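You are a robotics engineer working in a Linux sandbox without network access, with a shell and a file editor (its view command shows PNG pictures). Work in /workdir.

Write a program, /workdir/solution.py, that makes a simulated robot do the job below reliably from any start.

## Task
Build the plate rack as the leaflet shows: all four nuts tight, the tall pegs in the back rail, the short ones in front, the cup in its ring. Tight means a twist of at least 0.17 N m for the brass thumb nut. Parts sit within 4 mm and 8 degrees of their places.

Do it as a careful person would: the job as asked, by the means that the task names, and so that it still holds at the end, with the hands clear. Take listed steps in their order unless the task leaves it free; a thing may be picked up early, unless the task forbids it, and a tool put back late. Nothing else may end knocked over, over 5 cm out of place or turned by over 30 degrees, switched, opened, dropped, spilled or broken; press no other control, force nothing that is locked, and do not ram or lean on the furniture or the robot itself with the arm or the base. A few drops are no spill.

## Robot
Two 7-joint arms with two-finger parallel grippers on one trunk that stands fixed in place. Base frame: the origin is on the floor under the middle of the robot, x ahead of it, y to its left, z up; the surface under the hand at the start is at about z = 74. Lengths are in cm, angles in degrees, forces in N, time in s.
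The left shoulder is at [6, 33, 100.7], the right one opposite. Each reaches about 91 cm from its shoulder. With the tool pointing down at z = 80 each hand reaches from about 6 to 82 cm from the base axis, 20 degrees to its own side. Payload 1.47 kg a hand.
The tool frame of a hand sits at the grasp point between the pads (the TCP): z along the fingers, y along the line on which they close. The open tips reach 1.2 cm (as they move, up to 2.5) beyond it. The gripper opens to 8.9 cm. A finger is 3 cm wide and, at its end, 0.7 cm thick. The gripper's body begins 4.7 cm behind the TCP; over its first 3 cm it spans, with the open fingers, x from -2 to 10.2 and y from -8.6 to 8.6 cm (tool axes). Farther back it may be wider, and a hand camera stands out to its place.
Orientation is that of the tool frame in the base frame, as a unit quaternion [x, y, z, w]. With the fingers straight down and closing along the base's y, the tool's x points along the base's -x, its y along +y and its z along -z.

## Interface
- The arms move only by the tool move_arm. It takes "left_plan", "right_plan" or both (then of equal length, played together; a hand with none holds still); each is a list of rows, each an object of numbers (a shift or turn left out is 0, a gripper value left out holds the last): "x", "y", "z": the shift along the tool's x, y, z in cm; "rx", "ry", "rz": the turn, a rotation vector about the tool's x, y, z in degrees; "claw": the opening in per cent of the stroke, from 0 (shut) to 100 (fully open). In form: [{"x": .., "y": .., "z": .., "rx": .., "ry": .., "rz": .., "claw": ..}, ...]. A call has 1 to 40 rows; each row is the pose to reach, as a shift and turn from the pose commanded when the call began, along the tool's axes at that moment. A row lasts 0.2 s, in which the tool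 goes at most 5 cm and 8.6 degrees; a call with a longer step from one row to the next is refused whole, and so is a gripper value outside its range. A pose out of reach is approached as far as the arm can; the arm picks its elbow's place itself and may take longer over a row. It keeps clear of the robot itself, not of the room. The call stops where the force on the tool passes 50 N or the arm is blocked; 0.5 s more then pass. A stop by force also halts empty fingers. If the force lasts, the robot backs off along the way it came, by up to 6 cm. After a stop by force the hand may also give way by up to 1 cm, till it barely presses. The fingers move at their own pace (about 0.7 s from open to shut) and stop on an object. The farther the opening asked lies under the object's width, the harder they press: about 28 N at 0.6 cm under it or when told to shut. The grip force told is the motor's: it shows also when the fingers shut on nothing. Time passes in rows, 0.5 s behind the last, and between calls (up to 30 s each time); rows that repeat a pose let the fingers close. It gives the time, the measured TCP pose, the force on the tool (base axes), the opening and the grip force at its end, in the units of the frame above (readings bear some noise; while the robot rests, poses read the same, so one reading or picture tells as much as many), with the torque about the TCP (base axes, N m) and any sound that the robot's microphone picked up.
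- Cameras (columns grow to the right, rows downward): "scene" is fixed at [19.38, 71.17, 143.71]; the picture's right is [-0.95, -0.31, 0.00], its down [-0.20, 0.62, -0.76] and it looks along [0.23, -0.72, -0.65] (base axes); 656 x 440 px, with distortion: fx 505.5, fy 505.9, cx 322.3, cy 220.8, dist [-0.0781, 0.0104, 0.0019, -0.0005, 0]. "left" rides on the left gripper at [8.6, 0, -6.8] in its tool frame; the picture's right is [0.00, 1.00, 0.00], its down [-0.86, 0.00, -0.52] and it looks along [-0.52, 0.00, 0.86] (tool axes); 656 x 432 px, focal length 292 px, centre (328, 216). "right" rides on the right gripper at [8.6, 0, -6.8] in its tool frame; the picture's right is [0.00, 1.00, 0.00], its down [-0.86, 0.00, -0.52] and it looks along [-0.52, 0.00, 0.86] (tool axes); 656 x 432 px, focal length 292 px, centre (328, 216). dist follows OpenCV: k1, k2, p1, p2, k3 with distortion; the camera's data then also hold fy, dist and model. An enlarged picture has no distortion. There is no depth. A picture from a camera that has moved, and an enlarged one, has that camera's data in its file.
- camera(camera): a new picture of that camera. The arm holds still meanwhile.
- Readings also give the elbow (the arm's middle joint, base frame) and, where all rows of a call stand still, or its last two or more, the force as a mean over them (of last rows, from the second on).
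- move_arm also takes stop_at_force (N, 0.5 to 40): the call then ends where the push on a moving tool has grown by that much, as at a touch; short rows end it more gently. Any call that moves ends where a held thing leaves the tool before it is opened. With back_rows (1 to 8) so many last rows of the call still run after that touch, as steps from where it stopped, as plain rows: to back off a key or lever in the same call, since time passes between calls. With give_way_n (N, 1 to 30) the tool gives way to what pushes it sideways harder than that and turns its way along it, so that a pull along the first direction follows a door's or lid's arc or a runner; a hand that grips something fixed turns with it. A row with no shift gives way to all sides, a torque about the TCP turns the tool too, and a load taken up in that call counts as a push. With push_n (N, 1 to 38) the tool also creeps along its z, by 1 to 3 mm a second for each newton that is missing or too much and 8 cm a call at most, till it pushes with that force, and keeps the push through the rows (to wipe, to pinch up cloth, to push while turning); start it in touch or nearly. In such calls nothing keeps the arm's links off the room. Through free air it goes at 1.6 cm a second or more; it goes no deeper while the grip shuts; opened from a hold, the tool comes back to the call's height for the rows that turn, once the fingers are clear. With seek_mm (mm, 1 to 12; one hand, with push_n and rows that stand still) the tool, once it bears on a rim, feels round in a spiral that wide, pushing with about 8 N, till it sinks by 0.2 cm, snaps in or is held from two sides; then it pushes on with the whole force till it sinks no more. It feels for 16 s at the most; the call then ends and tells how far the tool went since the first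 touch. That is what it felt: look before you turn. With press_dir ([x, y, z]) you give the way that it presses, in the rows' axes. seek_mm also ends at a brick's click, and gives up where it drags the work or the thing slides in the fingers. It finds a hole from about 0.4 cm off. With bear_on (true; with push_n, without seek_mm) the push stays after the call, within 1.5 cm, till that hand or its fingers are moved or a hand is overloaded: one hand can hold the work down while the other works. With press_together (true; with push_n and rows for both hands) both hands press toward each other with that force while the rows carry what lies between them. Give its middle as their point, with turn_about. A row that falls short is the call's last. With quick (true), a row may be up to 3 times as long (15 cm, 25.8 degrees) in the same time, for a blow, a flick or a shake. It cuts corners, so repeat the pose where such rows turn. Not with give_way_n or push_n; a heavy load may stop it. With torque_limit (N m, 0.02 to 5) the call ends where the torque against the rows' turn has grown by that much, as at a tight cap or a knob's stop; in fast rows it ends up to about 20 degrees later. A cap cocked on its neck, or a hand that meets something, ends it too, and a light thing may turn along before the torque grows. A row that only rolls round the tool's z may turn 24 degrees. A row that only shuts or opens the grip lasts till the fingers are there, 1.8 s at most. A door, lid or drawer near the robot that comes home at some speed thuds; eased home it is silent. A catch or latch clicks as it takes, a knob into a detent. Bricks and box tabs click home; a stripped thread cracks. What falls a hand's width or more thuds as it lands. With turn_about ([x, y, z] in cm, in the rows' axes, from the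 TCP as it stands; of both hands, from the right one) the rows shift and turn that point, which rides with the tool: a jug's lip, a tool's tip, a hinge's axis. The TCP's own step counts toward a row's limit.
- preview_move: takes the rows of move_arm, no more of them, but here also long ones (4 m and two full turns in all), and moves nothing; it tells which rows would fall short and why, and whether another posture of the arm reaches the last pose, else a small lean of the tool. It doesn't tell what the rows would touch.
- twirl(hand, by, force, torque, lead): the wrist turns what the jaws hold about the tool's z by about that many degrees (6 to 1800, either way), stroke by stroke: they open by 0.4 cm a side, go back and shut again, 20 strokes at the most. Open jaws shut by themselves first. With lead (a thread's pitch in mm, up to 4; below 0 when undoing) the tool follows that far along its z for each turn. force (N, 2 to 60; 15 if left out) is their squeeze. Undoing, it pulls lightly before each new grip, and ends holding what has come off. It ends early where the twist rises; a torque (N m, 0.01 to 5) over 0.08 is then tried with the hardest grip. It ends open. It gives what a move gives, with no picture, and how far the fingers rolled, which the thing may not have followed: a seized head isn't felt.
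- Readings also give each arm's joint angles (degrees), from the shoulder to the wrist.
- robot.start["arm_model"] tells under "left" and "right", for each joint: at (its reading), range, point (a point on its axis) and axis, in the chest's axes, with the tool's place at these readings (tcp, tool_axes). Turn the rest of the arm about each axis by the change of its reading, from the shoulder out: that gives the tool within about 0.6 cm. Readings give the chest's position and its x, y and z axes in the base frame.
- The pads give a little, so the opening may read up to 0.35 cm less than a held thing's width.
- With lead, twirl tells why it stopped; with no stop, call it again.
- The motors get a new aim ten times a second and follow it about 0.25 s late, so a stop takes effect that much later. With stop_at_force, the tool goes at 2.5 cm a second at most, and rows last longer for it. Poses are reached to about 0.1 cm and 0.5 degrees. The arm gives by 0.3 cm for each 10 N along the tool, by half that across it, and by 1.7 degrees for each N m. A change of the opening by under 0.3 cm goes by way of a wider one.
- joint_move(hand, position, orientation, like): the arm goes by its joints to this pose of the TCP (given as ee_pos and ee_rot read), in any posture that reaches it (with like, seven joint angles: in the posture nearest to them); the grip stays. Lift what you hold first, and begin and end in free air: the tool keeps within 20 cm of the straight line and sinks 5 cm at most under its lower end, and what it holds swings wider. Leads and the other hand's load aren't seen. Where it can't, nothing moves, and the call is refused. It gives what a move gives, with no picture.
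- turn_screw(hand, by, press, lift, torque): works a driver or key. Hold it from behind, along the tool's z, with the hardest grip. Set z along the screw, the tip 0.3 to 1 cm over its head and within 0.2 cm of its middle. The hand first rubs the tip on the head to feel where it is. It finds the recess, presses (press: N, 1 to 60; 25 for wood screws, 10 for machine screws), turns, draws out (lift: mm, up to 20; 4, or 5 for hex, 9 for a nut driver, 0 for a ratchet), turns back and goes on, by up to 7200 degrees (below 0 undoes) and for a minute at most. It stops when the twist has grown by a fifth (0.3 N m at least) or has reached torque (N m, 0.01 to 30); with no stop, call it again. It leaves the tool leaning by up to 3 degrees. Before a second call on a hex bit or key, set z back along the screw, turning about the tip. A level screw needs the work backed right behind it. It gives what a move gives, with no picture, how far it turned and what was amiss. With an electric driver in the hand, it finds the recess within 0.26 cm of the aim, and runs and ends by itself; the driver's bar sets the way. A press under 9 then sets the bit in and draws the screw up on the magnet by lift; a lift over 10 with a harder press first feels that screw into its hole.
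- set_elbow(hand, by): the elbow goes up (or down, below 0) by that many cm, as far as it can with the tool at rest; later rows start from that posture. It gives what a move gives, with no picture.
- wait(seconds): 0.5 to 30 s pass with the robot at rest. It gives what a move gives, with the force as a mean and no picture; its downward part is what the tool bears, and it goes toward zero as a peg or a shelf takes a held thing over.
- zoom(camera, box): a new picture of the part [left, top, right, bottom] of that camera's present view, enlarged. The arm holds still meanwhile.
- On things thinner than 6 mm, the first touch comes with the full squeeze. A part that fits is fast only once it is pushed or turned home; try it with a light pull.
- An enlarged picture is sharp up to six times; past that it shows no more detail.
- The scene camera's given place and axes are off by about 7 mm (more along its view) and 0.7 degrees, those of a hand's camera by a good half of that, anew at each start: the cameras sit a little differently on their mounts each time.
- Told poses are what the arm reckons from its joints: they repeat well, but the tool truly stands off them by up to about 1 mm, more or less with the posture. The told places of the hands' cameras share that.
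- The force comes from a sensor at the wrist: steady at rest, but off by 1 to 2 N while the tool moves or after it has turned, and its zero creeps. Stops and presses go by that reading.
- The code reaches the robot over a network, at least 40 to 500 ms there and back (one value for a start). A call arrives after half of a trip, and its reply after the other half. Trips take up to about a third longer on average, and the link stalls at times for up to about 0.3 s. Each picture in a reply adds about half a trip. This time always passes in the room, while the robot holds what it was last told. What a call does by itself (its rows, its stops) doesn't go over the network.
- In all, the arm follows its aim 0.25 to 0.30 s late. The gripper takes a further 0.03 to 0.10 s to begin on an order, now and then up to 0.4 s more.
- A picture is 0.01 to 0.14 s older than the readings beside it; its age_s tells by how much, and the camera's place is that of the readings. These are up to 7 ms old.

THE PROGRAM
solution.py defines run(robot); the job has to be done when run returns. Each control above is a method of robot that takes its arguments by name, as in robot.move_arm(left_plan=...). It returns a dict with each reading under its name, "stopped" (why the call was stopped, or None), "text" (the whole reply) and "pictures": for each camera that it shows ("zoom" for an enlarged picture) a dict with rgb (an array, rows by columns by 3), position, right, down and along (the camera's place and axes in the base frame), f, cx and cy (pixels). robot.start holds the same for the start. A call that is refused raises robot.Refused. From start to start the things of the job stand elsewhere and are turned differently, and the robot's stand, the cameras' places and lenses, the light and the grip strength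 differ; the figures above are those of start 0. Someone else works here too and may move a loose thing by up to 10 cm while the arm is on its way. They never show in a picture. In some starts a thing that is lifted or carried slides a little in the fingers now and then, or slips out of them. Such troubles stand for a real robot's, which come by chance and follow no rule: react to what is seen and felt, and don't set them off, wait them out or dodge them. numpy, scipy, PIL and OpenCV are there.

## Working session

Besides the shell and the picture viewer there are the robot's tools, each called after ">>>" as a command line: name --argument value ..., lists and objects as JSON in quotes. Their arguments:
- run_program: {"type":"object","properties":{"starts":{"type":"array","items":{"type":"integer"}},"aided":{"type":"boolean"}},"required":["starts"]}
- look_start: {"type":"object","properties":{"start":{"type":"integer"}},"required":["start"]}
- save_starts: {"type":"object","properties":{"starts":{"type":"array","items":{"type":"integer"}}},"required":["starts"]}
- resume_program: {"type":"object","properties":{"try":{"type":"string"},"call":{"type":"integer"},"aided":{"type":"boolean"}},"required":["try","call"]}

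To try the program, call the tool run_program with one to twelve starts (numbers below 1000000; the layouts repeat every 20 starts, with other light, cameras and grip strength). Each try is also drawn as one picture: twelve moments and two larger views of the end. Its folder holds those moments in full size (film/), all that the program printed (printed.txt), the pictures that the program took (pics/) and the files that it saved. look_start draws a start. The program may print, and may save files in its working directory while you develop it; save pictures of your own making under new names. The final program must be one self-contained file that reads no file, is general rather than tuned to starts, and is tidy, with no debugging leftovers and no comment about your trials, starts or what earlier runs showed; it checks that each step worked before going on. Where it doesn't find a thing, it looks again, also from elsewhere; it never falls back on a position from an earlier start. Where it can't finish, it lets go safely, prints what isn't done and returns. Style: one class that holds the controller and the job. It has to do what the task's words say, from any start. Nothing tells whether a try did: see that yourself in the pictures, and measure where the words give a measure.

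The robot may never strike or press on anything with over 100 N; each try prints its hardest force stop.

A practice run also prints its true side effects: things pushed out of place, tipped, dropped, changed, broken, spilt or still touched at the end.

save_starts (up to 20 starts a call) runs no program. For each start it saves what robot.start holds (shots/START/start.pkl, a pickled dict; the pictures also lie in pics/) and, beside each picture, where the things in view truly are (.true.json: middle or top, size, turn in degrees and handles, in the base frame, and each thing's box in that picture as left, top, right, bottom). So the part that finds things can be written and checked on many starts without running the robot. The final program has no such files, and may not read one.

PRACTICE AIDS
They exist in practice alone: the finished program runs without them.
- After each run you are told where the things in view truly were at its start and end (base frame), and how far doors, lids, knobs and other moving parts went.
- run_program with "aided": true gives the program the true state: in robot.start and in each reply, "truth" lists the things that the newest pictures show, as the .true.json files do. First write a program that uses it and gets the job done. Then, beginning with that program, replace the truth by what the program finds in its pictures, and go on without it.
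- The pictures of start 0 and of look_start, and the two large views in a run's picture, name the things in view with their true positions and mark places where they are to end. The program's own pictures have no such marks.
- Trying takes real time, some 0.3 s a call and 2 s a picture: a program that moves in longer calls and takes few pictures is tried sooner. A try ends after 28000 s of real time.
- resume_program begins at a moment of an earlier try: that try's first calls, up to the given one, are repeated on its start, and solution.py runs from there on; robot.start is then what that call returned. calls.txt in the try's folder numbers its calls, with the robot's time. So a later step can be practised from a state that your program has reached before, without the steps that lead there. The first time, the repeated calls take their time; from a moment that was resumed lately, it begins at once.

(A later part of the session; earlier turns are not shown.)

```bash
cd /workdir && sed -n 1,520p src/control.py
```

```text
# The arm and the hand.
STROKE, WRIST = 8.9, (0, 0, -24.7)
NEAREST_WRIST, FARTHEST_WRIST, TRUNK_FRONT = 15.5, 63.3, 22
LEAST_TILT, MOST_TILT = -32, 64
KIT_HALF_WIDTH, FRONT_LANE = 47, -15
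# How high over its seat a part first meets its studs, its hole or its ring.
ENTRY = {'bearer': 4.3, 'rail': 3.1, 'nut': 1.1, 'tall peg': PEG_HOLE_DEPTH, 'short peg': PEG_HOLE_DEPTH, 'cup': .6}
PLAY = {'bearer': .9, 'rail': .9, 'nut': .9, 'tall peg': .9, 'short peg': .9, 'cup': 1.4}
NUT_PITCH, NUT_GRIP_HEIGHT = .1, 2.85
# Twists in N m: the one that shows that a nut has come down, and those tried in turn to tighten it.
SNUG_TWIST, TIGHT_TWISTS = .14, (.27, .23, .2)


@cache
def hand_boxes(opening):
    """Boxes (low corner, high corner) that hold the fingers, the gripper and its camera, in tool axes."""
    tip, half = finger_reach(opening), opening / 2
    knuckle = max(5.5, half + 4.15)
    boxes = [((-2, -knuckle, -11), (2, knuckle, -4.7)), ((-4, -5.2, -30), (4, 5.2, -8.5)),
             ((6.5, -2.1, -10.5), (10.5, 2.1, -5.3)), ((3, -1.5, -15), (8, 1.5, -8))]
    for side, (thick, z0, z1) in product((-1, 1), ((.8, tip - 1.8, tip), (1.3, tip - 3.8, tip - 1.8),
                                                   (2.4, tip - 5, tip - 3.8), (3.3, -5, tip - 5))):
        y0, y1 = sorted((side * half, side * (half + thick)))
        boxes.append(((-1.5, y0, z0), (1.5, y1, z1)))
    return np.array(boxes)


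@cache
def hand_corners(opening):
    return np.vstack([corners(*box.T) for box in hand_boxes(opening)])


def grip_stance(kind, frame, yaw, tilt, shift):
    """The stance in which the fingers hold a part, shifted along it by so much from the usual spot."""
    _, width, height = SIZE[kind]
    sin, cos = np.sin(np.radians(tilt)), np.cos(np.radians(tilt))
    if kind in BARS or abs(frame[2, 2]) > .97:
        along = pose(turn=(0, 0, yaw))[:3, 0]
        if kind in BARS:
            along = frame[:3, 0] * np.sign(frame[:3, 0] @ along)
        above = max(height - 1, (.18 if kind == 'nut' else .35) + 2.5 * cos + 1.5 * abs(sin)) - height / 2
        return np.r_[middle_of(kind, frame) + shift * along + (0, 0, above), yaw, tilt]
    spot, bite = apply(frame, (0, 0, max(height - 2, .9) + shift)), 1.6 if kind == 'cup' else .45
    room = min(width / 2, spot[2] - apply(frame, hull(kind))[:, 2].min()) - .12
    aside = np.clip((1.5 * abs(sin) + bite * cos - room) / max(abs(sin), .1), 0, 1.4) * np.sign(sin)
    return np.r_[apply(tool_pose((*spot, yaw, tilt)), (aside, 0, bite - finger_reach(width))), yaw, tilt]


def grip_on(kind, frame, stance):
    """The part's pose in tool axes once the fingers have shut on it in this stance."""
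    x, _, z = (pose(turn=(0, 0, -stance[3])) @ frame)[:3, 0 if kind in BARS else 2]
    pitch = wrap(heading((x, -z)), 180) if kind in BARS else heading((z, x))
    middle = apply(inv(tool_pose(stance)), middle_of(kind, frame)) * (1, 0, 1)
    return pose(middle) @ inv(tool_pose((0, 0, 0, 0, stance[4] + pitch))) @ pose((0, 0, -SIZE[kind][2] / 2))


def placing_tilt(grip, target):
    """The tilt at which the held part stands or lies, like target."""
    tilt = heading((-grip[2, 2], grip[0, 2]))
    return tilt if upright(target) else wrap(tilt + 90, 180)


def placing_stance(kind, grip, target, yaw):
    """The stance that sets a part on target, as nearly as the hand can tilt."""
    stance = np.r_[0, 0, 0, yaw, np.clip(placing_tilt(grip, target), -MOST_TILT, MOST_TILT + 4)]
    if kind in BARS:
        stance[3] += wrap(heading(target[:, 0]) - heading((tool_pose(stance) @ grip)[:, 0]), 180)
    stance[:3] = target[:3, 3] - (tool_pose(stance) @ grip)[:3, 3]
    load = np.vstack([apply(grip, hull(kind)), hand_corners(SIZE[kind][1])])
    return raised(stance, max(0, TABLE - apply(tool_pose(stance), load)[:, 2].min()))


def steps(start, end, stride=4., turn=7.5):
    """Stances from just after start to end, one for each row."""
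    way = np.subtract(end, start)
    count = int(max(norm(way[:3]) / stride, norm(way[3:]) / turn)) + 1
    return list(np.linspace(start, end, count + 1)[1:])


def raised(stance, by):
    return stance + np.array([0, 0, by, 0, 0])


def rack_plan():
    """The parts in the leaflet's order, each with its seat in the board's frame."""
    peg_floor = SIZE['frame'][2] - PEG_HOLE_DEPTH
    plan = [('bearer', pose((x, 0, BOARD_TOP), (0, 0, 90))) for x in (STUD_X, -STUD_X)]
    plan += [('rail', pose(seat)) for seat in RAIL_SEATS]
    plan += [('nut', pose(seat)) for seat in NUT_SEATS]
    plan += [(kind, pose((x, y, peg_floor))) for kind, y in zip(PEGS, (STUD_Y, -STUD_Y)) for x in PEG_HOLES]
    plan += [('cup', pose((RING_X, 0, BOARD_TOP)))]
    return [Record(kind=kind, local=local, done=False) for kind, local in plan]


class RackBuilder:
    """Finds the kit's parts with the hand cameras and fits them one by one.

    A step that goes wrong raises LookupError and is tried anew; RuntimeError ends the job.
    """

    def __init__(self, robot):
        self.robot = robot
        self.reading = dict(robot.start)
        self.shoulders = {hand: np.add(robot.start['chest position'], model['point'][0])
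                          for hand, model in robot.start['arm_model'].items() if hand in ('left', 'right')}
        self.mounts = {}
        self.hand = 'right'
        self.aim = self.stance = None
        self.take_bearings()
        self.board = self.workplace = self.leaflet = self.stand = None
        self.loose = {kind: [] for kind in ENTRY}
        self.filled_slots = {kind: list(STAND_SLOTS) for kind in PEGS}
        self.seats = rack_plan()
        self.held = self.mislaid = None
        self.out_of_reach = {hand: [] for hand in self.shoulders}

    # Readings and moves

    def call(self, control, **arguments):
        reply = getattr(self.robot, control)(**arguments)
        self.reading.update(reply)
        return reply

    def read(self, name):
        return self.reading[f'{self.hand}_{name}']

    def tool(self):
        return pose(self.read('ee_pos'), Rotation.from_quat(self.read('ee_rot')).as_rotvec(degrees=True))

    def bearing(self, place, hand=None):
        return heading(place[:3] - self.shoulders[hand or self.hand])

    def wrist_roll(self):
        """The last joint's angle, counted the same way round as the yaw."""
        return self.read('joint angles')[6] * (1 if self.hand == 'left' else -1)

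    def take_bearings(self):
        """Takes the measured pose as the commanded one."""
        self.aim = tool = self.tool()
        rough_yaw = self.bearing(tool[:, 3]) + self.wrist_roll()
        yaw = rough_yaw + wrap(heading((-tool[1, 1], tool[0, 1])) - rough_yaw)
        self.stance = np.r_[tool[:3, 3], yaw, heading((-tool[2, 2], tool[2, 0]))]

    def play(self, stances, openings=(), **options):
        """Moves through stances, one a row, and keeps track of the commanded pose; tells why it stopped."""
        while stances:
            count = 1
            while count < min(40, len(stances)) and abs(stances[count][3] - self.stance[3]) < 172:
                count += 1
            rows = []
            for stance in stances[:count]:
                aim = self.aim.copy() if np.allclose(stance[3:], self.stance[3:]) else tool_pose(stance)
                aim[:3, 3] = stance[:3]
                rows.append(dict(zip(('x', 'y', 'z', 'rx', 'ry', 'rz'), place_and_turn(inv(self.aim) @ aim).tolist())))
            for row, opening in zip(rows, openings):
                row['claw'] = min(100., 100 * float(opening) / STROKE)
            stopped = self.call('move_arm', **{f'{self.hand}_plan': rows}, **options)['stopped']
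            if stopped and "row's line" in stopped and np.allclose(stances[count - 1][3:], self.stance[3:]):
                way = stances[count - 1][:3] - self.stance[:3]
                self.stance[:3] += way * (way @ (self.tool()[:3, 3] - self.stance[:3])) / (way @ way + 1e-9)
                self.aim[:3, 3] = self.stance[:3]
            elif stopped:
                self.take_bearings()
            if stopped:
                return stopped
            self.aim, self.stance = aim, stances[count - 1].copy()
            stances, openings = stances[count:], openings[count:]
        return None

    def glide(self, stances, opening=None):
        """Moves through free air and makes sure that the hand got there with what it holds."""
        stopped = self.play(stances + stances[-1:] * 2, () if opening is None else (opening,))
        self.check_hold()
        if stopped:
            raise LookupError(f'the arm was held up on its way ({stopped})')
        return self.settle()

    def settle(self):
        """With the hand free, draws the reckoned command toward the measured pose; tells whether they were near."""
        error = place_and_turn(inv(self.aim) @ self.tool())
        if norm(error[:3]) > .25 or norm(error[3:]) > .9:
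            self.take_bearings()
        else:
            self.aim = self.aim @ pose(.4 * error[:3], .2 * error[3:])
            self.stance[:3] = self.aim[:3, 3]
        return norm(error[:3]) < 1 and norm(error[3:]) < 3

    def lower(self, by, force=6, stride=.25, gentle=0.):
        """Goes straight down, the first stretch of it gently, until something pushes back."""
        middle, end = raised(self.stance, -gentle), raised(self.stance, -by)
        return self.play(steps(self.stance, middle, .08) + steps(middle, end, stride) + [end], stop_at_force=force)

    def set_opening(self, opening):
        self.play([self.stance] * 2, (opening,))

    def check_hold(self):
        if self.held and self.read('opening') < SIZE[self.held.kind][1] - .55:
            kind, self.held, self.mislaid = self.held.kind, None, self.stance[:2].copy()
            raise LookupError(f'the {kind} slipped out of the fingers')

    def part_pose(self):
        return self.tool() @ self.held.grip

    # What stands where, and how to get round it

    def things(self):
        """(kind, pose) of all that is known to stand on the table, the board aside."""
        found = [(kind, frame) for kind, frames in self.loose.items() for frame in frames]
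        if self.board is not None:
            found += [(seat.kind, self.board @ seat.local) for seat in self.seats if seat.done]
            found += [('stud', self.board @ pose((x, y, 0))) for x in (-STUD_X, STUD_X) for y in (-STUD_Y, STUD_Y)]
        if self.stand is not None:
            found += [('stand', self.stand)]
            found += [(kind, self.slot_pose(kind, slot)) for kind in PEGS for slot in self.filled_slots[kind]]
        return found

    def slot_pose(self, kind, slot):
        return self.stand @ pose((slot, STAND_ROWS[kind], STAND_FLOOR))

    def others(self, kind=None, frame=None):
        return [(other, at) for other, at in self.things() if other != kind or norm(at[:2, 3] - frame[:2, 3]) > 1]

    def obstacles(self, kind=None, frame=None):
        """Points on all known things but the given one."""
        return np.vstack([apply(at, hull(other)) for other, at in self.others(kind, frame)] + [np.zeros((1, 3))])

    def room_behind(self, stance, opening):
        """How far the hand stays off the leaflet and the wall, which is no nearer than the leaflet's stand is deep."""
        points = apply(tool_pose(stance), hand_corners(opening))
        if self.held:
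            points = np.vstack([points, apply(tool_pose(stance) @ self.held.grip, hull(self.held.kind))])
        if self.leaflet is None:
            return (self.board[0, 3] + 14 if self.board is not None else 55) - points[:, 0].max()
        width, depth, height = SIZE['leaflet']
        x, y, z = apply(inv(self.leaflet), points).T
        beside = np.maximum(np.minimum(abs(x) - width / 2 - .5, KIT_HALF_WIDTH - abs(x)), 0) + np.maximum(z - height - .5, 0)
        return min((LEAFLET_LEAN * z - y + 2 * beside).min(), self.leaflet[0, 3] + depth - points[:, 0].max())

    def stretch(self, stance, hand=None):
        """The distance from the shoulder to the wrist."""
        tool = tool_pose(stance)
        way = apply(tool, WRIST) - self.shoulders[hand or self.hand]
        along = way @ tool[:3, 2]
        return np.hypot(along, norm(way - along * tool[:3, 2]) - 7.6)

    def strain(self, stance, opening, obstacles, hand=None):
        """What speaks against a stance: reach, wrist roll and nearness to other things."""
        stretch, roll = self.stretch(stance, hand), abs(stance[3] - self.bearing(stance, hand))
        tool, boxes = tool_pose(stance), hand_boxes(opening)
        local = apply(inv(tool), obstacles)
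        local = local[(abs(local - (3, 0, -13)) < (9.5, 10, 18)).all(axis=1), None]
        outside = np.maximum(boxes[:, 0] - local, local - boxes[:, 1])
        gap = (norm(np.maximum(outside, 0), axis=2) + np.minimum(outside.max(axis=2), 0)).min(initial=9)
        behind, under = self.room_behind(stance, opening), apply(tool, hand_corners(opening)[:32])[:, 2].min() - TABLE
        trunk = min(stance[0], apply(tool, WRIST)[0]) - TRUNK_FRONT
        excess = np.maximum([stretch - 53, stretch - 61.5, 24 - stretch, 17 - stretch, roll - 90, roll - 135,
                             1.5 - gap, .3 - gap, 2.5 - behind, .8 - behind, 2.2 - under, -trunk], 0)
        failures = sum(norm((stance - other) / (6, 6, 12, 25, 12)) < 1 for other in self.out_of_reach[hand or self.hand])
        return np.sum((excess / (6, .2, 5, .5, 25, 3, .8, .08, 1.2, .08, .25, .7)) ** 2) + 15 * failures

    def unwound(self, stance, hand=None):
        """The same stance, with the yaw that the wrist can roll to."""
        bearing = self.bearing(stance, hand)
        return np.r_[stance[:3], bearing + wrap(stance[3] - bearing), stance[4]]

    def within_reach(self, stance, opening, margin):
        """The stance, shifted on its level as far as the arm's length and the wall demand."""
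        stance = stance.copy()
        stance[0] -= max(0, margin - self.room_behind(stance, opening))
        outward = stance[:2] - self.shoulders[self.hand][:2]
        for _ in range(3):
            stretch = self.stretch(stance)
            stance[:2] += outward / norm(outward) * (np.clip(stretch, NEAREST_WRIST, FARTHEST_WRIST) - stretch)
        return stance

    def clear_heights(self, stances, opening):
        """For each stance, the TCP's height at which the hand and its load pass over everything near."""
        obstacles, heights = self.obstacles(), []
        load = hand_corners(opening)
        if self.held:
            load = np.vstack([load, apply(self.held.grip, hull(self.held.kind))[::3]])
        tree = cKDTree(obstacles[:, :2])
        for stance in stances:
            points = apply(tool_pose(stance), load)
            tops = [obstacles[near, 2].max(initial=TABLE + (BOARD_TOP if self.held else 6))
                    for near in tree.query_ball_point(points[:, :2], 3.7)]
            heights.append((tops - points[:, 2]).max() + 1.8 + stance[2])
        return np.array(heights)

    def route(self, goal, opening):
        """A way up, across and down.  A load is carried low: it climbs late, and may go round in front of the board."""
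        start = self.stance.copy()
        if norm((goal - start)[[0, 1, 3, 4]]) < 1.5:
            return [start, goal]
        ways = [[start, goal]]
        if self.held:
            lane = [np.r_[end[:3] + self.board[:3, 1] * min(0, FRONT_LANE - apply(inv(self.board), end[:3])[1]), end[3:]]
                    for end in (start, goal)]
            ways.append([start, *lane, goal])
        choices = []
        for way in ways:
            stances = np.array([start] + [stance for a, b in pairwise(way) for stance in steps(a, b, 3.1, 7.4)])
            heights = self.clear_heights(stances, opening)
            choices.append((heights.max() + 1.5 * len(way), stances, heights))
        _, stances, heights = min(choices, key=lambda choice: choice[0])
        if self.held:
            heights[[0, -1]] = np.maximum(heights[[0, -1]], (start[2], goal[2]))
            rows = np.arange(len(heights))
            stances[:, 2] = (heights - 1.5 * np.maximum(rows - rows[:, None] - 1, 0)).max(axis=1)
        else:
            stances[:, 2] = np.maximum(stances[:, 2], heights.max())
        return [start, *stances, goal]

    def travel(self, goal, opening=None, roughly=False):
        """Goes to a stance, clear of all that is known."""
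        width = round(max(self.read('opening'), opening or 0), 1)
        if self.room_behind(goal, opening or width) < min(.2, self.room_behind(self.stance, width) - .1):
            raise LookupError('there is no room for the hand before the leaflet')
        for _ in range(2):
            ends = [(end[:3], self.room_behind(end, width)) for end in (self.stance, goal)]
            stances = [self.stance]
            for a, b in pairwise(self.route(goal, width)):
                for stance in steps(a, b, 3.5 if norm((b - a)[:2]) > 1 else 2.5):
                    margin = min([2.5] + [room + .3 * max(0, norm(stance[:3] - end) - 4) for end, room in ends])
                    stances += steps(stances[-1], self.within_reach(stance, width, margin), 4.6, 8.)
            arrived = self.glide(stances[1:], opening)
            if not arrived or abs(self.wrist_roll() - self.stance[3] + self.bearing(self.stance)) > 25:
                if self.stretch(self.stance) > 30:
                    self.call('set_elbow', hand=self.hand, by=25)
                    self.check_hold()
            if arrived:
                return
            self.take_bearings()
        self.out_of_reach[self.hand].append(goal)
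        if not roughly:
            raise LookupError('the arm did not get to where it was sent')

    def rise(self):
        self.travel(self.within_reach(raised(self.stance, max(0, 102 - self.stance[2])), 3, 0), roughly=True)

    def park(self):
        side = np.sign(self.shoulders[self.hand][1])
        self.rise()
        self.travel(np.array([32, 60 * side, 106, 46 * side, 0]))

    def untwist(self):
        """Brings an arm that has wound itself up back to its plain posture."""
        _, _, upper_arm, _, forearm, _, _ = self.read('joint angles')
        if abs(upper_arm) > 60 or abs(forearm) > 110:
            self.rise()
            self.travel(np.r_[self.shoulders[self.hand][:2] + (34, 0), 106, 0, 0], roughly=True)
            with suppress(self.robot.Refused):
                self.call('joint_move', hand=self.hand, position=self.read('ee_pos'), orientation=self.read('ee_rot'),
                          like=[0, -25, 0, 125, 0, 80, 0])
            self.take_bearings()

    def use(self, hand):
        """Makes this the working hand; the other one goes out of its way."""
        if hand != self.hand:
            self.park()
            self.hand = hand
            self.take_bearings()

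    # Looking

    def look(self, points=None):
        """A view from the working hand, enlarged round the given points."""
        mount = self.mounts.get(self.hand, NOMINAL_MOUNT)
        whole = self.robot.start['pictures'][self.hand]
        size = np.array(whole['rgb'].shape[1::-1])
        half = size / 2
        if points is not None:
            pixels = np.clip(project(make_view(whole, self.tool(), mount, 0), points), 0, size)
            half = size / 2 * np.clip(((np.ptp(pixels, axis=0) + 24) / size).max(), 1 / 6, 1)
            middle = np.clip((pixels.min(axis=0) + pixels.max(axis=0)) / 2, half, size - half)
        if half[0] > .45 * size[0]:
            picture = self.robot.camera(camera=self.hand)['pictures'][self.hand]
        else:
            box = np.r_[middle - half, middle + half].round().astype(int).tolist()
            picture = self.robot.zoom(camera=self.hand, box=box)['pictures']['zoom']
        return make_view(picture, self.tool(), mount, self.read('opening'))

    def unhidden(self, view, kind, frame, top=None):
        """The view without what the held part and higher things hide of this part."""
        view = Record(**{**vars(view), 'clear': view.clear.copy()})
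        things = self.others(kind, frame)
        if self.held and self.held.kind != kind:
            things.append((self.held.kind, view.tool @ self.held.grip))
        for other, at in things:
            if top_of(other, at) > (top or top_of(kind, frame)) + .3 and (kind, other) != ('board', 'stud'):
                cover(view, apply(at, hull(other) * (1 + .4 / np.array(SIZE[other])) - (0, 0, .2)))
        return view

    def view_from_above(self, place, distance, yaw=None, points=None):
        """Takes the camera to where it looks down on a place, with the given yaw if that comes easily."""
        obstacles, choices = self.obstacles(), []
        for roll, tilt in product(range(-120, 121, 20), (0, 15, 30, 45)):
            stance = np.r_[0, 0, 0, self.bearing(place) + roll, tilt]
            stance[:3] = place[:3] - apply(tool_pose(stance) @ NOMINAL_MOUNT, (0, -.2 * distance, distance))
            wish = abs(stance[3] - self.stance[3]) / 150 if yaw is None else abs(wrap(stance[3] - yaw)) / 25
            choices.append((self.strain(stance, STROKE, obstacles) + wish + ((tilt - 20) / 30) ** 2, stance))
        stance = self.within_reach(min(choices, key=lambda choice: choice[0])[1], STROKE, 1)
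        stance[2] = max(stance[2], *self.clear_heights([stance], STROKE))
        self.travel(stance, None if self.held else STROKE, roughly=True)
        view = self.look(points)
        if self.leaflet is not None:
            width, _, height = SIZE['leaflet']
            cover(view, apply(self.leaflet, [(x * width, LEAFLET_LEAN * z, z) for x in (-.5, .5) for z in (1.5, height)]))
        return view

    def is_new(self, kind, frame):
        """Whether a part lies within this kit's share of the table, and not where something is known to be."""
        middle = middle_of(kind, frame)
        ahead, aside, _ = middle - self.workplace
        for other, at in self.things():
            alike = other == kind or {other, kind} == set(PEGS)
            outside = (abs((middle - middle_of(other, at)) @ at[:3, :3]) - np.divide(SIZE[other], 2)).max()
            if alike and norm((middle - middle_of(other, at))[:2]) < 1.1 or other != 'stud' and outside < .45:
                return False
        return abs(ahead) < 26 and abs(aside) < KIT_HALF_WIDTH + 8

    def take_stock(self, view, kinds):
        """Notes the parts that a view shows standing on the table; gives the new ones."""
        found = [(kind, frame) for kind in kinds for frame in detect(view, kind) if self.is_new(kind, frame)]
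        for kind, frame in found:
            self.loose[kind].append(frame)
        log('stock', [(k, place_and_turn(f)[[0, 1, 5]]) for k, f in found])  #D
        return found

    def strays_in(self, kind, views, levels, count, hints=()):
        """Fits of unknown parts that lie any way up on or near the given levels, the best first."""
        @cache
        def views_down_to(height):
            return [self.unhidden(view, kind, pose(), height) for view in clearer]

        def refined(guess):
            first, *more = views_down_to(round(middle_of(kind, guess)[2] + .2))
            reaches = (1.5, 1.5, 1) * (kind == 'cup') + (.7, .35, .15)
            return fit(first, kind, guess, stray_freedom(kind), reaches, outline, more)

        def merit(result):
            return result.share * (1 + result.met / 600) + .15 * result.seen

        clearer = views if kind in BARS else [vivid(view) for view in views]
        rough = [guess for z in levels for guess in stray_guesses(views_down_to(TABLE + z + 1)[0], kind, TABLE + z, count)]
        results = sorted(map(refined, [*rough, *hints]), key=merit, reverse=True)
        results += [refined(turned(kind, result.pose, (180, 0, 0))) for result in results[:4] if kind not in PEGS]
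        found, bare = [], views_down_to(TABLE)[0]
        for result in results:  # before known things more is asked, as their own edges may mislead
            pixels = project(bare, apply(result.pose, hull(kind)))
            result.share -= .12 * np.mean(shown(views[0], pixels) > shown(bare, pixels))
        for result in sorted(results, key=merit, reverse=True):
            apart = all(norm(middle_of(kind, result.pose - other.pose)[:2]) > 2.5 for other in found)
            if (apart and convincing('stray', result, .45, True) and self.is_new(kind, result.pose)
                    and warm_coloured(views[0], kind, result.pose)):
                found.append(result)
        log('strays', len(views), [(np.r_[middle_of(kind, r.pose), r.pose[2, 2], r.share, r.seen]) for r in found[:4]])  #D
        return found

    def take_strays(self, view, kind, checked):
        """Checks from two sides whatever in a view may be a stray part, and notes the first one that is."""
        for rough in self.strays_in(kind, [view], (0, 1.2, 2.8, 4.4), 8)[:3]:
            middle, distance = middle_of(kind, rough.pose), 19 + max(SIZE[kind]) / 3
            if sum(norm((middle - other)[:2]) < 2 for other in checked) > 1:
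                continue
            checked.append(middle)
            points = np.vstack([apply(rough.pose, hull(kind)) + shift for shift in product((-2.5, 2.5), repeat=3)])
            across = pose(middle, (0, 0, long_heading(kind, rough.pose)))
            views = [self.view_from_above(apply(across, (0, side * distance, 0)), distance, None, points) for side in (-.3, .3)]
            for result in self.strays_in(kind, views, np.arange(0, 5.1, .625), 3, [rough.pose])[:1]:
                if convincing('stray bar' if kind in BARS else 'stray', result, .45):
                    self.loose[kind].append(result.pose)
                    return [result.pose]
        return []

    def search(self, name, finds, first=()):
        """Looks at the given places, then all over the table, until finds(view) gives something."""
        origin = np.array([48, 12, TABLE]) if self.workplace is None else self.workplace
        around = [origin + (x, y, 0) for x, y in ((-13, 0), (0, 0), (-13, 25), (4, 27), (-13, -22), (3, -27), (-13, -38))]
        around.sort(key=lambda place: norm(place - (first[0] if len(first) else origin)))
        for distance, turn in ((30 if self.mounts else 38, None), (25 if self.mounts else 38, -70)):
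            for place in list(first) + around:
                found = finds(self.view_from_above(place, distance, turn and self.bearing(place) + turn))
                if len(found):
                    return found
        raise RuntimeError(f'no {name} is to be seen')

    def find_board(self):
        known = [] if self.board is None else [apply(self.board, (BOARD_MIDDLE, 0, 0))]
        self.board = self.search('board', self.boards_in, known)[0]

    def stage(self):
        """What the board looks like by now."""
        missing = {seat.kind for seat in self.seats if not seat.done}
        return 'board' if 'rail' in missing else 'frame' if 'nut' in missing else 'rack'

    def boards_in(self, view):
        """Poses of the board in a view, reckoning with what has been fitted onto it."""
        before, stage, results = self.board, self.stage(), []
        for self.board in guesses(view, 'board', TABLE):
            freedom = upright_freedom('board', 0 if self.hand in self.mounts else 1)
            results.append(fit(self.unhidden(view, stage, self.board), stage, self.board, freedom))
        self.board = before
        results.sort(key=lambda result: -result.share)
        return [pose((*result.pose[:2, 3], TABLE), (0, 0, heading(result.pose[:, 0])))
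                for result in results if convincing(stage, result, .25) and (before is None or (
                    result.pose[:, 0] @ before[:, 0] > .5 and norm(result.pose[:, 3] - before[:, 3]) < 14))]

    def leaflets_in(self, view):
        return [frame for frame in detect(view, 'leaflet') if apply(inv(frame), self.board[:3, 3])[1] < -SIZE['board'][1] / 2]

    def find_stand(self):
        """Finds the pegs' stand, and which of its rows holds the tall ones."""
        def stands_in(view):
            found = []
            for guess in guesses(view, 'stand', TABLE):
                stand = fit(view, 'stand', guess, upright_freedom('stand'))
                tops = [pose((slot, STAND_ROWS[kind], STAND_FLOOR + SIZE[kind][2]))
```

```bash
cd /workdir && sed -n 520,997p src/control.py
```

```text
                tops = [pose((slot, STAND_ROWS[kind], STAND_FLOOR + SIZE[kind][2]))
                        for kind in PEGS for slot in self.filled_slots[kind]]
                if convincing('stand', stand, .4, True):
                    pegs = [fit(view, 'peg top', stand.pose @ top, (.3, .3, 0, 0, 0, 0), (.4, .15)).share for top in tops]
                    found.append((np.mean(pegs), stand.pose))
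            return [frame for share, frame in sorted(found, key=lambda one: -one[0]) if share > .55]

        likely = apply(self.board, (BOARD_MIDDLE + 28, 0, 0)) if self.stand is None else self.stand[:3, 3]
        self.stand = self.search('peg stand', stands_in, [likely])[0]
        log('stand', place_and_turn(self.stand))  #D

    def calibrate(self, rails):
        """Finds how the working hand's camera truly sits, from the rails' holes seen from several sides."""
        middle = np.mean([rail[:3, 3] for rail in rails], axis=0) + (0, 0, SIZE['rail'][2])
        views, way = [], -1 if self.wrist_roll() > 0 else 1
        for roll, distance, aside in ((-90, 21, 0), (0, 30, 11), (0, 30, -11), (90, 21, 0)):
            yaw = self.bearing(middle) + way * roll
            views.append(self.view_from_above(apply(pose(middle, (0, 0, yaw)), (0, aside, 0)), distance, yaw))
        mount = NOMINAL_MOUNT
        for freedom in ((1, 1, 1, 0, 1, 3), (1, 1, 1, 0, 1, 3), (1, 1, 0, 0, 0, 3)):
            sightings = []
            for view, (number, rail) in product(views, enumerate(rails)):
                view.camera = view.tool @ mount
                free = self.unhidden(view, 'rail', rail)
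                result = max((fit(free, 'rail', rail @ pose((0, y, 0)), freedom, (1, .6, .3, .15, .1)) for y in (0, -1, 1)),
                             key=lambda result: result.share)
                if convincing('rail', result, .25):
                    sightings.append((number, result.match))
            if sightings:
                mount, rails, scatter = refine_mount(mount, sightings, rails)
        if len({id(match.view) for _, match in sightings}) < len(views) or scatter > .08:
            raise LookupError('the rails were not seen well enough to check the camera by')
        log('mount', self.hand, place_and_turn(inv(NOMINAL_MOUNT) @ mount), scatter, len(sightings))  #D
        self.mounts[self.hand] = mount

    def survey(self):
        """Finds the board, the leaflet and the loose parts, and checks the left camera."""
        self.use('left')
        self.untwist()
        self.board = (self.boards_in(self.look()) or [None])[0]
        self.find_board()
        for calibrated in (False, True):
            middle = self.workplace = apply(self.board, (BOARD_MIDDLE, 0, 0))
            self.view_from_above(middle - (3, -4, 0), 39, 0)
            self.leaflet, view = None, self.look()
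            self.board = (self.boards_in(view) or [self.board])[0]
            self.leaflet = (self.leaflets_in(view) or self.search('leaflet', self.leaflets_in, [middle + (5, 0, 0)]))[0]
            log('board', place_and_turn(self.board), 'leaflet', place_and_turn(self.leaflet))  #D
            if not calibrated:
                self.loose['cup'] = detect(view, 'cup', TABLE, 1)
                self.calibrate(detect(view, 'rail', TABLE, 1) or
                               self.search('rail', lambda view: detect(view, 'rail', TABLE, 1)))
        kinds = ('bearer', 'rail', 'nut', 'cup')
        self.loose = {kind: [] for kind in ENTRY}
        self.take_stock(view, kinds)
        self.find_stand()
        self.take_stock(self.view_from_above(middle + (-12, -27, 0), 33), kinds)
        self.take_stock(self.view_from_above(middle + (-6, 26, 0), 33, 75), kinds)
        if not self.loose['cup']:
            self.search('cup', lambda view: self.take_stock(view, ['cup']), [middle + (-16, 26, 0)])

    def track_board(self, view):
        """Brings the board's pose up to date; gives it as measured, or None if the view does not show it there."""
        stage = self.stage()
        board = fit(self.unhidden(view, stage, self.board), stage, self.board, upright_freedom(stage, .05))
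        log(stage, place_and_turn(inv(self.board) @ board.pose), board.share, board.seen)  #D
        if not convincing(stage, board, .1):
            return None
        self.board = pose((*board.pose[:2, 3], TABLE), (0, 0, heading(board.pose[:, 0])))
        return board.pose

    def seat_in(self, view, seat):
        """The pose of a seat as measured in a view, or None."""
        board = self.track_board(view)
        if board is None or seat.kind not in PEGS:
            return None if board is None else board @ seat.local
        local = pose(RAIL_SEATS[PEGS.index(seat.kind)])
        rail = fit(self.unhidden(view, 'rail', self.board @ local), 'rail', board @ local, (.1, .1, 0, 0, 0, .3), (.15, .1))
        log('rail', place_and_turn(inv(board @ local) @ rail.pose), rail.share, rail.seen)  #D
        return rail.pose @ inv(local) @ seat.local

    def sight(self, kind, frame, freedom):
        """Where a close look shows a part that should be at this pose, or None.  Of a standing peg only the top counts."""
        mark, offset = ('peg top', pose((0, 0, SIZE[kind][2]))) if kind in PEGS and upright(frame) else (kind, pose())
        view = self.look(np.vstack([apply(frame @ offset, hull(mark)) + (x, y, 0) for x, y in product((-1.6, 1.6), repeat=2)]))
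        view = self.unhidden(view if upright(frame) or kind in BARS else vivid(view), kind, frame)
        result = fit(view, mark, frame @ offset, freedom, (.4, .2, .1), edges if upright(frame) else outline)
        log('sight', kind, place_and_turn(inv(frame @ offset) @ result.pose), result.share, result.seen)  #D
        return result.pose @ inv(offset) if convincing(mark if upright(frame) else 'stray', result, .2, True) else None

    def sits(self, seat):
        return self.sight(seat.kind, self.board @ seat.local, (.3, .3, .1, 0, 0, seat.kind in BARS)) is not None

    def review(self, seats):
        """Looks at fitted parts, from several sides if need be, and reopens the seats of those that are not there."""
        for shift in ((-4, -4, 5), (-2, 7, 5), (-2, -13, 5)):
            if self.track_board(self.view_from_above(self.board[:3, 3] + shift, 30)) is None:
                self.find_board()
            seats = [seat for seat in seats if not self.sits(seat)]
            if not seats:
                return
        for seat in seats:
            seat.done, self.mislaid = False, (self.board @ seat.local)[:2, 3]
        raise LookupError(f'a {seats[0].kind} is not in its place')

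    def measure_grip(self):
        """Finds how the held part sits between the fingers; tells whether it was seen well."""
        kind, grip = self.held.kind, self.held.grip
        leeway = np.vstack([apply(grip, hull(kind)) + shift for shift in ((1, 0, 1), (-.5, 0, -.3))] + [(-1, 0, -1)])
        view = self.look(apply(self.tool(), leeway))
        freedom = (.3, .15, .1, .6 if kind in PEGS else 0, 1, .6 if kind in BARS else 0)
        best = fit(view, kind, view.tool @ grip, freedom, (.4, .2, .1, .06))
        if best.share < .85:
            for x, z, pitch in product((0, -.7, .7), (0, .7, 1.4), (0, -5, 5, -11, 11, -18, 18)):
                trial = fit(view, kind, view.tool @ pose((x, 0, z), (0, pitch, 0)) @ grip,
                            np.multiply(freedom, (3, 1, 8, 1, 5, 1)), (.6, .4, .2, .1, .06))
                if trial.share > best.share + .05 and trial.seen > .2:
                    best = trial
        log('grip', kind, 'change', place_and_turn(inv(view.tool @ grip) @ best.pose), best.share, best.seen)  #D
        if convincing(kind, best, .2, True):
            self.held.grip = inv(view.tool) @ best.pose
        return convincing(kind, best, .2, True)

    # Picking

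    def choose_grip(self, kind, frame, target):
        """The hand and the stances with which a part is best taken from frame to target."""
        opening, lying = SIZE[kind][1] + PLAY[kind], kind not in BARS and not upright(frame)
        obstacles, choices = self.obstacles(kind, frame), []
        frames, shifts = [frame], (0, -2, 2, -4.5, 1.5 - SIZE[kind][0] / 2) if kind in BARS else (0,)
        tilts = range(LEAST_TILT, MOST_TILT + 1, 8) if lying else range(0, 49, 8)
        if lying and kind in PEGS:
            frames, shifts = [frame, turned(kind, frame, (0, 180, 0))], (0, 1 - SIZE[kind][2] / 3)
        elif lying and frame[2, 2] < -.97:
            tilts, shifts = (-8,), (.6,)
        place_turns = (0, 180) if kind in BARS else range(0, 360, 15)
        pick_turns = place_turns if abs(frame[2, 2]) > .97 else (0, 180)
        hands = ['left'] if kind in BARS else self.shoulders
        for hand, at, tilt, shift in product(hands, frames, tilts, shifts):
            picks = [self.unwound(grip_stance(kind, at, long_heading(kind, at) + turn, tilt, shift), hand) for turn in pick_turns]
            strains = [self.strain(pick, opening, obstacles, hand) for pick in picks]
            for number in np.argsort(strains)[:1 + lying]:
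                pick, grip = picks[number], grip_on(kind, at, picks[number])
                for turn in place_turns:
                    place = self.unwound(placing_stance(kind, grip, target, heading(target[:, 0]) + turn), hand)
                    lean = abs(placing_tilt(grip, target) - place[4])
                    if lean > (1 if upright(target) else 15):
                        break
                    cost = (strains[number] + 1.5 * self.strain(place, opening, obstacles, hand) + (tilt ** 2 + place[4] ** 2) / 650 +
                            abs(shift) / 2 + abs(place[3] - pick[3]) / 200 + abs(wrap(turn, 180)) / 60 +
                            (hand != self.hand) + (hand not in self.mounts))
                    choices.append(Record(cost=cost, hand=hand, frame=at, pick=pick, place=place, shift=shift))
        return min(choices, key=lambda choice: choice.cost, default=Record(cost=np.inf))

    def at_hand(self, kind):
        return self.loose[kind] + [self.slot_pose(kind, slot) for slot in self.filled_slots.get(kind, ())]

    def strike_off(self, kind, frame):
        """Forgets a loose part; unless it turns up in the fingers, it will be sought from here."""
        self.loose[kind] = [other for other in self.loose[kind] if norm(middle_of(kind, other - frame)) > 1]
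        if kind in PEGS:
            self.filled_slots[kind] = [slot for slot in self.filled_slots[kind]
                                       if norm(middle_of(kind, self.slot_pose(kind, slot) - frame)) > 1]
        self.mislaid = middle_of(kind, frame)[:2]

    def next_part(self, kind):
        """The pose of the part of this kind that is to be taken next: first any that lies on the board, last any that fell over."""
        def finds(view):
            self.track_board(view)
            plain = self.mislaid is None and kind not in PEGS and self.take_stock(view, [kind])
            return plain or self.take_strays(view, kind, checked)

        def rank(frame):
            x, y, _ = apply(inv(self.board), middle_of(kind, frame))
            return (abs(x - BOARD_MIDDLE) > 18 or abs(y) > 8, not upright(frame),
                    norm(frame[:2, 3] - self.shoulders['left'][:2]))

        if self.mislaid is not None or not self.at_hand(kind):
            checked = []
            with suppress(RuntimeError):
                self.search(kind, finds, [] if self.mislaid is None else [np.r_[self.mislaid, TABLE]])
            self.mislaid = None
        if not self.at_hand(kind):
            raise RuntimeError(f'no {kind} is to be seen')
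        return min(self.at_hand(kind), key=rank)

    def look_closely(self, kind, frame):
        """The pose of a part that is about to be picked, seen from right above it."""
        in_stand = any(np.allclose(frame, self.slot_pose(kind, slot)) for slot in self.filled_slots.get(kind, ()))
        if in_stand:
            view = self.look(apply(self.stand, hull('stand') * 1.1))
            stand = fit(self.unhidden(view, 'stand', self.stand), 'stand', self.stand, upright_freedom('stand'))
            if not convincing('stand', stand, .25):
                self.find_stand()
                raise LookupError('the peg stand was not where it had been seen')
            frame, self.stand = stand.pose @ inv(self.stand) @ frame, stand.pose
        seen = self.sight(kind, frame, upright_freedom(kind) if upright(frame) else stray_freedom(kind, .25))
        self.strike_off(kind, frame)
        if seen is None:
            raise LookupError(f'the {kind} was not where it had been seen')
        return frame if in_stand else seen

    def pick(self, kind, plan):
        """Takes up a part with a chosen grip."""
        if plan.cost > 400:
            raise RuntimeError(f'the hands cannot get at the {kind}')
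        log('plan', kind, plan.hand, plan.cost, plan.pick, plan.place, plan.shift)  #D
        self.use(plan.hand)
        self.untwist()
        if self.hand not in self.mounts:
            self.calibrate([self.board @ seat.local for seat in self.seats if seat.kind == 'rail'])
        width, opening = SIZE[kind][1], SIZE[kind][1] + PLAY[kind]
        self.travel(raised(plan.pick, 6.5), opening)
        seen = self.look_closely(kind, plan.frame)
        turn = wrap(long_heading(kind, seen) - long_heading(kind, plan.frame)) if kind in BARS or abs(seen[2, 2]) < .9 else 0
        stance = grip_stance(kind, seen, plan.pick[3] + turn, plan.pick[4], plan.shift)
        depth = min(6, .5 + top_of(kind, seen) - apply(tool_pose(stance), hand_corners(opening))[:, 2].min())
        self.glide(steps(self.stance, raised(stance, depth), 1.5))
        if not self.lower(depth, 7, .4) or self.stance[2] < stance[2] + .4:
            self.set_opening(0)
            if -.55 < self.read('opening') - width < .45:
                grip = grip_on(kind, seen, np.r_[self.tool()[:3, 3], stance[3:]])
                self.held, self.mislaid = Record(kind=kind, grip=grip, place_yaw=plan.place[3]), None
                return
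            self.set_opening(opening)
        if self.filled_slots.get(kind):
            self.find_stand()
        raise LookupError(f'the fingers did not get hold of the {kind}')

    # Setting right what fell over

    def free_spot(self, kind, frame):
        """A pose on the bare table, not far from the part, with room all round."""
        def cost(spot):
            points = apply(spot, hull(kind))
            off_board = (abs(apply(inv(self.board), points) - (BOARD_MIDDLE, 0, 0)) - np.divide(SIZE['board'], 2))[:, :2].max(axis=1)
            return norm((spot - frame)[:2, 3]) / 15 - min(tree.query(points[:, :2])[0].min(), off_board.min(), 8)

        tree, span = cKDTree(self.obstacles(kind, frame)[:, :2]), 31 - SIZE[kind][0] / 2
        return min((pose(self.workplace + (x, y, 0), (0, 0, 90)) for x in range(-16, 1, 2) for y in np.linspace(-span, span, 15)),
                   key=cost)

    def put_down(self, spot):
        """Lowers the held part onto the table until it or a finger touches, and lets go; gives its pose."""
        self.travel(raised(self.unwound(placing_stance(self.held.kind, self.held.grip, spot, self.held.place_yaw)), 1.5))
        self.lower(3.5, 4, .12)
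        self.check_hold()
        frame = self.part_pose()
        self.let_go()
        self.glide(steps(self.stance, raised(self.stance, 5), 1.))
        return frame

    def tip_over(self, middle, way, width):
        """Rolls a bar of this present width onto its next face, with the shut fingertips on its upper edge."""
        edge = middle[:2] + way[:2] * (width / 2 - .25)
        height = sum(SIZE['rail'][1:]) - width
        self.travel(np.r_[edge, TABLE + height + finger_reach(0) + 2.5, self.stance[3], 0])
        self.set_opening(0)
        self.lower(3, 4, .12)
        self.play(steps(self.stance, self.stance + np.r_[4.1 * way[:2], 0, 0, 0], .1), push_n=5)
        self.take_bearings()
        self.glide(steps(self.stance, raised(self.stance, 5), 1.))

    def set_right(self, kind, frame):
        """Takes a part that has fallen over to a free spot; turns it a quarter turn toward upright if there is room."""
        spot = self.free_spot(kind, frame)
        plan = self.choose_grip(kind, frame, spot)
        if kind not in BARS and plan.cost > 20:
            lying = spot @ pose(turn=(90, 0, 0))
            easier = self.choose_grip(kind, frame, lying)
            if easier.cost < plan.cost - 20:
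                spot, plan = lying, easier
        self.pick(kind, plan)
        _, top_side, top_down = self.tool()[:3, :3].T @ frame[:3, 2]
        width = self.read('opening')
        frame = self.put_down(spot)
        if kind in BARS and (width < np.mean(SIZE[kind][1:]) or top_down > 0):
            self.tip_over(middle_of(kind, frame), -np.sign(top_side) * self.tool()[:3, 1], width)
        elif kind in PEGS and upright(spot):
            self.loose[kind].append(pose((*frame[:2, 3], TABLE)))
            self.mislaid = None

    # Fitting

    def bring(self, target, height):
        """Holds the part exactly over target."""
        goal = raised(placing_stance(self.held.kind, self.held.grip, target, self.stance[3]), height)
        if abs(goal[3] - self.stance[3]) < .1 and abs(goal[4] - self.stance[4]) < .7:
            goal[3:] = self.stance[3:]
        over = raised(goal, max(0, self.stance[2] - goal[2]))
        self.glide(steps(self.stance, over, 1.5, 4.) + steps(over, goal, 1.))
        for _ in range(2):
            part = self.part_pose()
            error = target[:3, 3] + (0, 0, height) - part[:3, 3]
            turn = wrap(heading(target[:, 0]) - heading(part[:, 0]), 180) if self.held.kind == 'rail' else 0
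            log('bring', error, turn)  #D
            if norm(error[:2]) < .07 and abs(error[2]) < .15 and abs(turn) < .3:
                return
            self.play([self.stance + np.r_[.7 * error, .7 * turn * (abs(turn) > .3), 0]] * 2)

    def over_seat(self, seat):
        """Carries the part to where the camera sees both it and its seat; gives the seat's pose."""
        kind = seat.kind
        for height in (0, 7, 0):
            target = self.board @ seat.local
            stance = placing_stance(kind, self.held.grip, target, self.held.place_yaw)
            ahead, aside = pose(turn=(0, 0, stance[3] - heading(self.board[:, 0])))[:2, :2].T
            x = seat.local[0, 3]
            spot = {'bearer': (.7 * x, 0), 'nut': (np.clip(x - 6 * ahead[0], -9, 9), -3 * ahead[1]), 'rail': (5 * ahead[0], 0),
                    'cup': (x, 0) + 7.5 * aside * np.sign(aside @ (1, -1.1))}.get(kind, (x, 0))
            stance[:3] += apply(self.board, (*spot, STUD_TOP + 2.2 + height)) - target[:3, 3]
            if kind == 'cup':
                stance[2] = max(stance[2], *self.clear_heights([stance], SIZE[kind][1]))
            self.travel(stance)
            if self.measure_grip():
                target = self.seat_in(self.look(), seat)
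                if target is not None:
                    return target
                if height:
                    self.find_board()
        self.put_down(self.free_spot(kind, self.part_pose()))
        raise LookupError(f'the {kind} and its place were not both to be seen')

    def gap(self, target):
        """How far the held part stands over its seat."""
        self.check_hold()
        return self.part_pose()[2, 3] - target[2, 3]

    def feel_for_seat(self, force):
        self.play([self.stance] * 3, push_n=force, seek_mm=2.5, press_dir=(-self.aim[2, :3]).tolist())
        self.take_bearings()

    def let_go(self):
        kind, self.held, self.mislaid = self.held.kind, None, self.part_pose()[:2, 3]
        self.set_opening(SIZE[kind][1] + PLAY[kind])
        self.settle()

    def push_home(self, target):
        """Lowers the held part and feels its way past every edge that it catches on; tells whether it is down."""
        kind = self.held.kind
        home = .8 if kind == 'nut' else .28
        for force in (8, 8, 11, 14):
            self.lower(self.gap(target) + .9, 10 if kind in BARS else 6, .2, .6)
            log('gap', kind, self.gap(target), (self.part_pose() - target)[:2, 3])  #D
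            if home < self.gap(target) < ENTRY[kind] + .3:
                self.feel_for_seat(force)
                log('gap after seek', kind, self.gap(target), (self.part_pose() - target)[:2, 3])  #D
            if not home < self.gap(target) < ENTRY[kind] - .5:
                break
        return -.35 < self.gap(target) < home

    def has_entered(self, seat):
        """Whether the held part stands squarely on this seat's studs, or in its hole or ring, however high."""
        offset = inv(self.board @ seat.local) @ self.part_pose()
        square = seat.kind not in BARS or norm(offset[1:3, 0]) < .035
        return seat.kind == self.held.kind and square and norm(offset[:2, 3]) < .6 and offset[2, 3] < ENTRY[seat.kind] - .2

    def insert(self, seat):
        """Sets the held part onto its studs, or into its hole or ring."""
        kind, entry, target = seat.kind, ENTRY[seat.kind], self.board @ seat.local
        for _ in range(4):
            if not self.has_entered(seat):
                target = self.over_seat(seat)
                self.bring(target, entry + .3)
            if self.push_home(target):
                seen = self.sight(kind, self.part_pose(), (.3, .3, .05, 0, kind in BARS, kind in BARS))
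                if seen is not None and norm((seen - target)[:2, 3]) < .8 and abs(seen[2, 0]) < (.035 if kind in BARS else .09):
                    return
            if kind in BARS and self.measure_grip() and self.has_entered(seat):
                self.let_go()  # pulled back, it would jam and lift the board
                raise LookupError(f'the {kind} stuck on its studs')
            self.bring(target, entry + 1)
        raise LookupError(f'the {kind} did not go into its place')

    def turning_range(self):
        """The span of yaw, half a turn at most, through which the hand rolls most easily where it stands."""
        obstacles, free = self.obstacles(), []
        obstacles = obstacles[obstacles[:, 2] > self.stance[2]]
        for yaw in self.stance[3] - self.wrist_roll() + np.arange(-160, 161, 5):
            stance = np.r_[self.stance[:3], yaw, 0]
            points = apply(tool_pose(stance), hand_corners(3.3))
            crowded = len(obstacles) and cKDTree(obstacles).query(points)[0].min() < 2
            if self.room_behind(stance, 3.3) > 1.2 and not crowded:
                free.append(yaw)
        spans = np.split(free, np.nonzero(np.diff(free) > 6)[0] + 1)
        span = min(spans, key=lambda span: abs(span - self.stance[3]).min(initial=999))
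        if len(span) < 10:
            raise RuntimeError('there is no room to turn the nut')
        low = np.clip(self.stance[3] - self.wrist_roll() - 85, span[0], max(span[0], span[-1] - 170))
        return low, min(low + 170, span[-1])

    def stroke(self, place, yaws, pace, twist):
        """Turns the nut from one yaw toward the other, following its thread; tells whether the twist was reached."""
        start, end = np.r_[place, yaws[0], 0], np.r_[place, yaws[1], 0]
        end[2] = max(TABLE + SIZE['frame'][2] + NUT_GRIP_HEIGHT, end[2] - NUT_PITCH * (yaws[0] - yaws[1]) / 360)
        centred = np.r_[place, self.stance[3], 0]
        self.glide(steps(self.stance, centred, 1., 4.) + steps(centred, start, 4., 22.))
        self.play([self.stance], (0,))
        gripped = abs(self.read('opening') - SIZE['nut'][1]) < .45
        stopped = gripped and self.play(steps(self.stance, end, 4., pace), torque_limit=twist)
        self.play([self.stance], (SIZE['nut'][1] + PLAY['nut'],))
        if not gripped:
            raise LookupError('the nut is not on its stud')
        return bool(stopped) and 'torque' in stopped

    def screw_down(self):
        """Runs the held nut down its stud and tightens it."""
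        place = self.part_pose()[:3, 3] + (0, 0, NUT_GRIP_HEIGHT)
        low, high = self.turning_range()
        middle = np.clip(self.stance[3] - self.wrist_roll(), low + 22, high - 22)
        self.let_go()
        log('screw', low, high, place)  #D
        for _ in range(int(10 * 360 / (high - low))):
            snug = self.stroke(place, (high, low), 22., SNUG_TWIST)
            place[2] = self.stance[2]
            if snug and any(self.stroke(place, (middle + 22, middle - 22), 3., twist) for twist in TIGHT_TWISTS):
                log('turned', _ * (high - low))  #D
                return
        raise LookupError('the nut does not come tight')

    # The job

    def fit_part(self, seat):
        """Fits a part into this seat, or into the one that it has fallen into."""
        kind = seat.kind
        if not self.held:
            frame = self.next_part(kind)
            if not upright(frame):
                self.set_right(kind, frame)
                raise LookupError(f'the {kind} had to be turned upright first')
            self.pick(kind, self.choose_grip(kind, frame, self.board @ seat.local))
        seat = next((other for other in self.seats if not other.done and self.has_entered(other)), seat)
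        self.insert(seat)
        if kind == 'nut':
            self.screw_down()
        else:
            self.let_go()
        self.glide(steps(self.stance, raised(self.stance, 4.5), 1.5))
        seat.done, self.mislaid = True, None
        if kind == 'bearer' or not self.sits(seat):
            self.review([seat])

    def assemble(self):
        for seat in self.seats:
            while not seat.done:
                self.checkpoint()  #D
                self.persist(9, self.fit_part, seat)
        self.review([seat for seat in self.seats if seat.kind not in BARS])

    def persist(self, tries, step, *arguments):
        for _ in range(tries):
            try:
                return step(*arguments)
            except LookupError as trouble:
                if type(trouble) is not LookupError: raise  #D
                print(f'Trying again: {trouble}.')
                log('TROUBLE', trouble)  #D
        raise RuntimeError('a step went wrong time and again')

    def withdraw(self):
        """Sets down what the hand still holds and takes the hand up, clear of everything."""
        for _ in range(3):
            with suppress(LookupError, self.robot.Refused):
                if self.held:
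                    self.put_down(self.free_spot(self.held.kind, self.part_pose()))
                return self.rise()

    def build(self):
        try:
            if not self.mounts:  #D
                self.persist(4, self.survey)
            self.persist(3, self.assemble)
            print('The rack is built.')
        except (RuntimeError, self.robot.Refused) as trouble:
            missing = [seat.kind for seat in self.seats if not seat.done]
            print(f'Stopped: {trouble}. Not done:', ', '.join(missing) or 'the last check')
        finally:
            self.withdraw()
```

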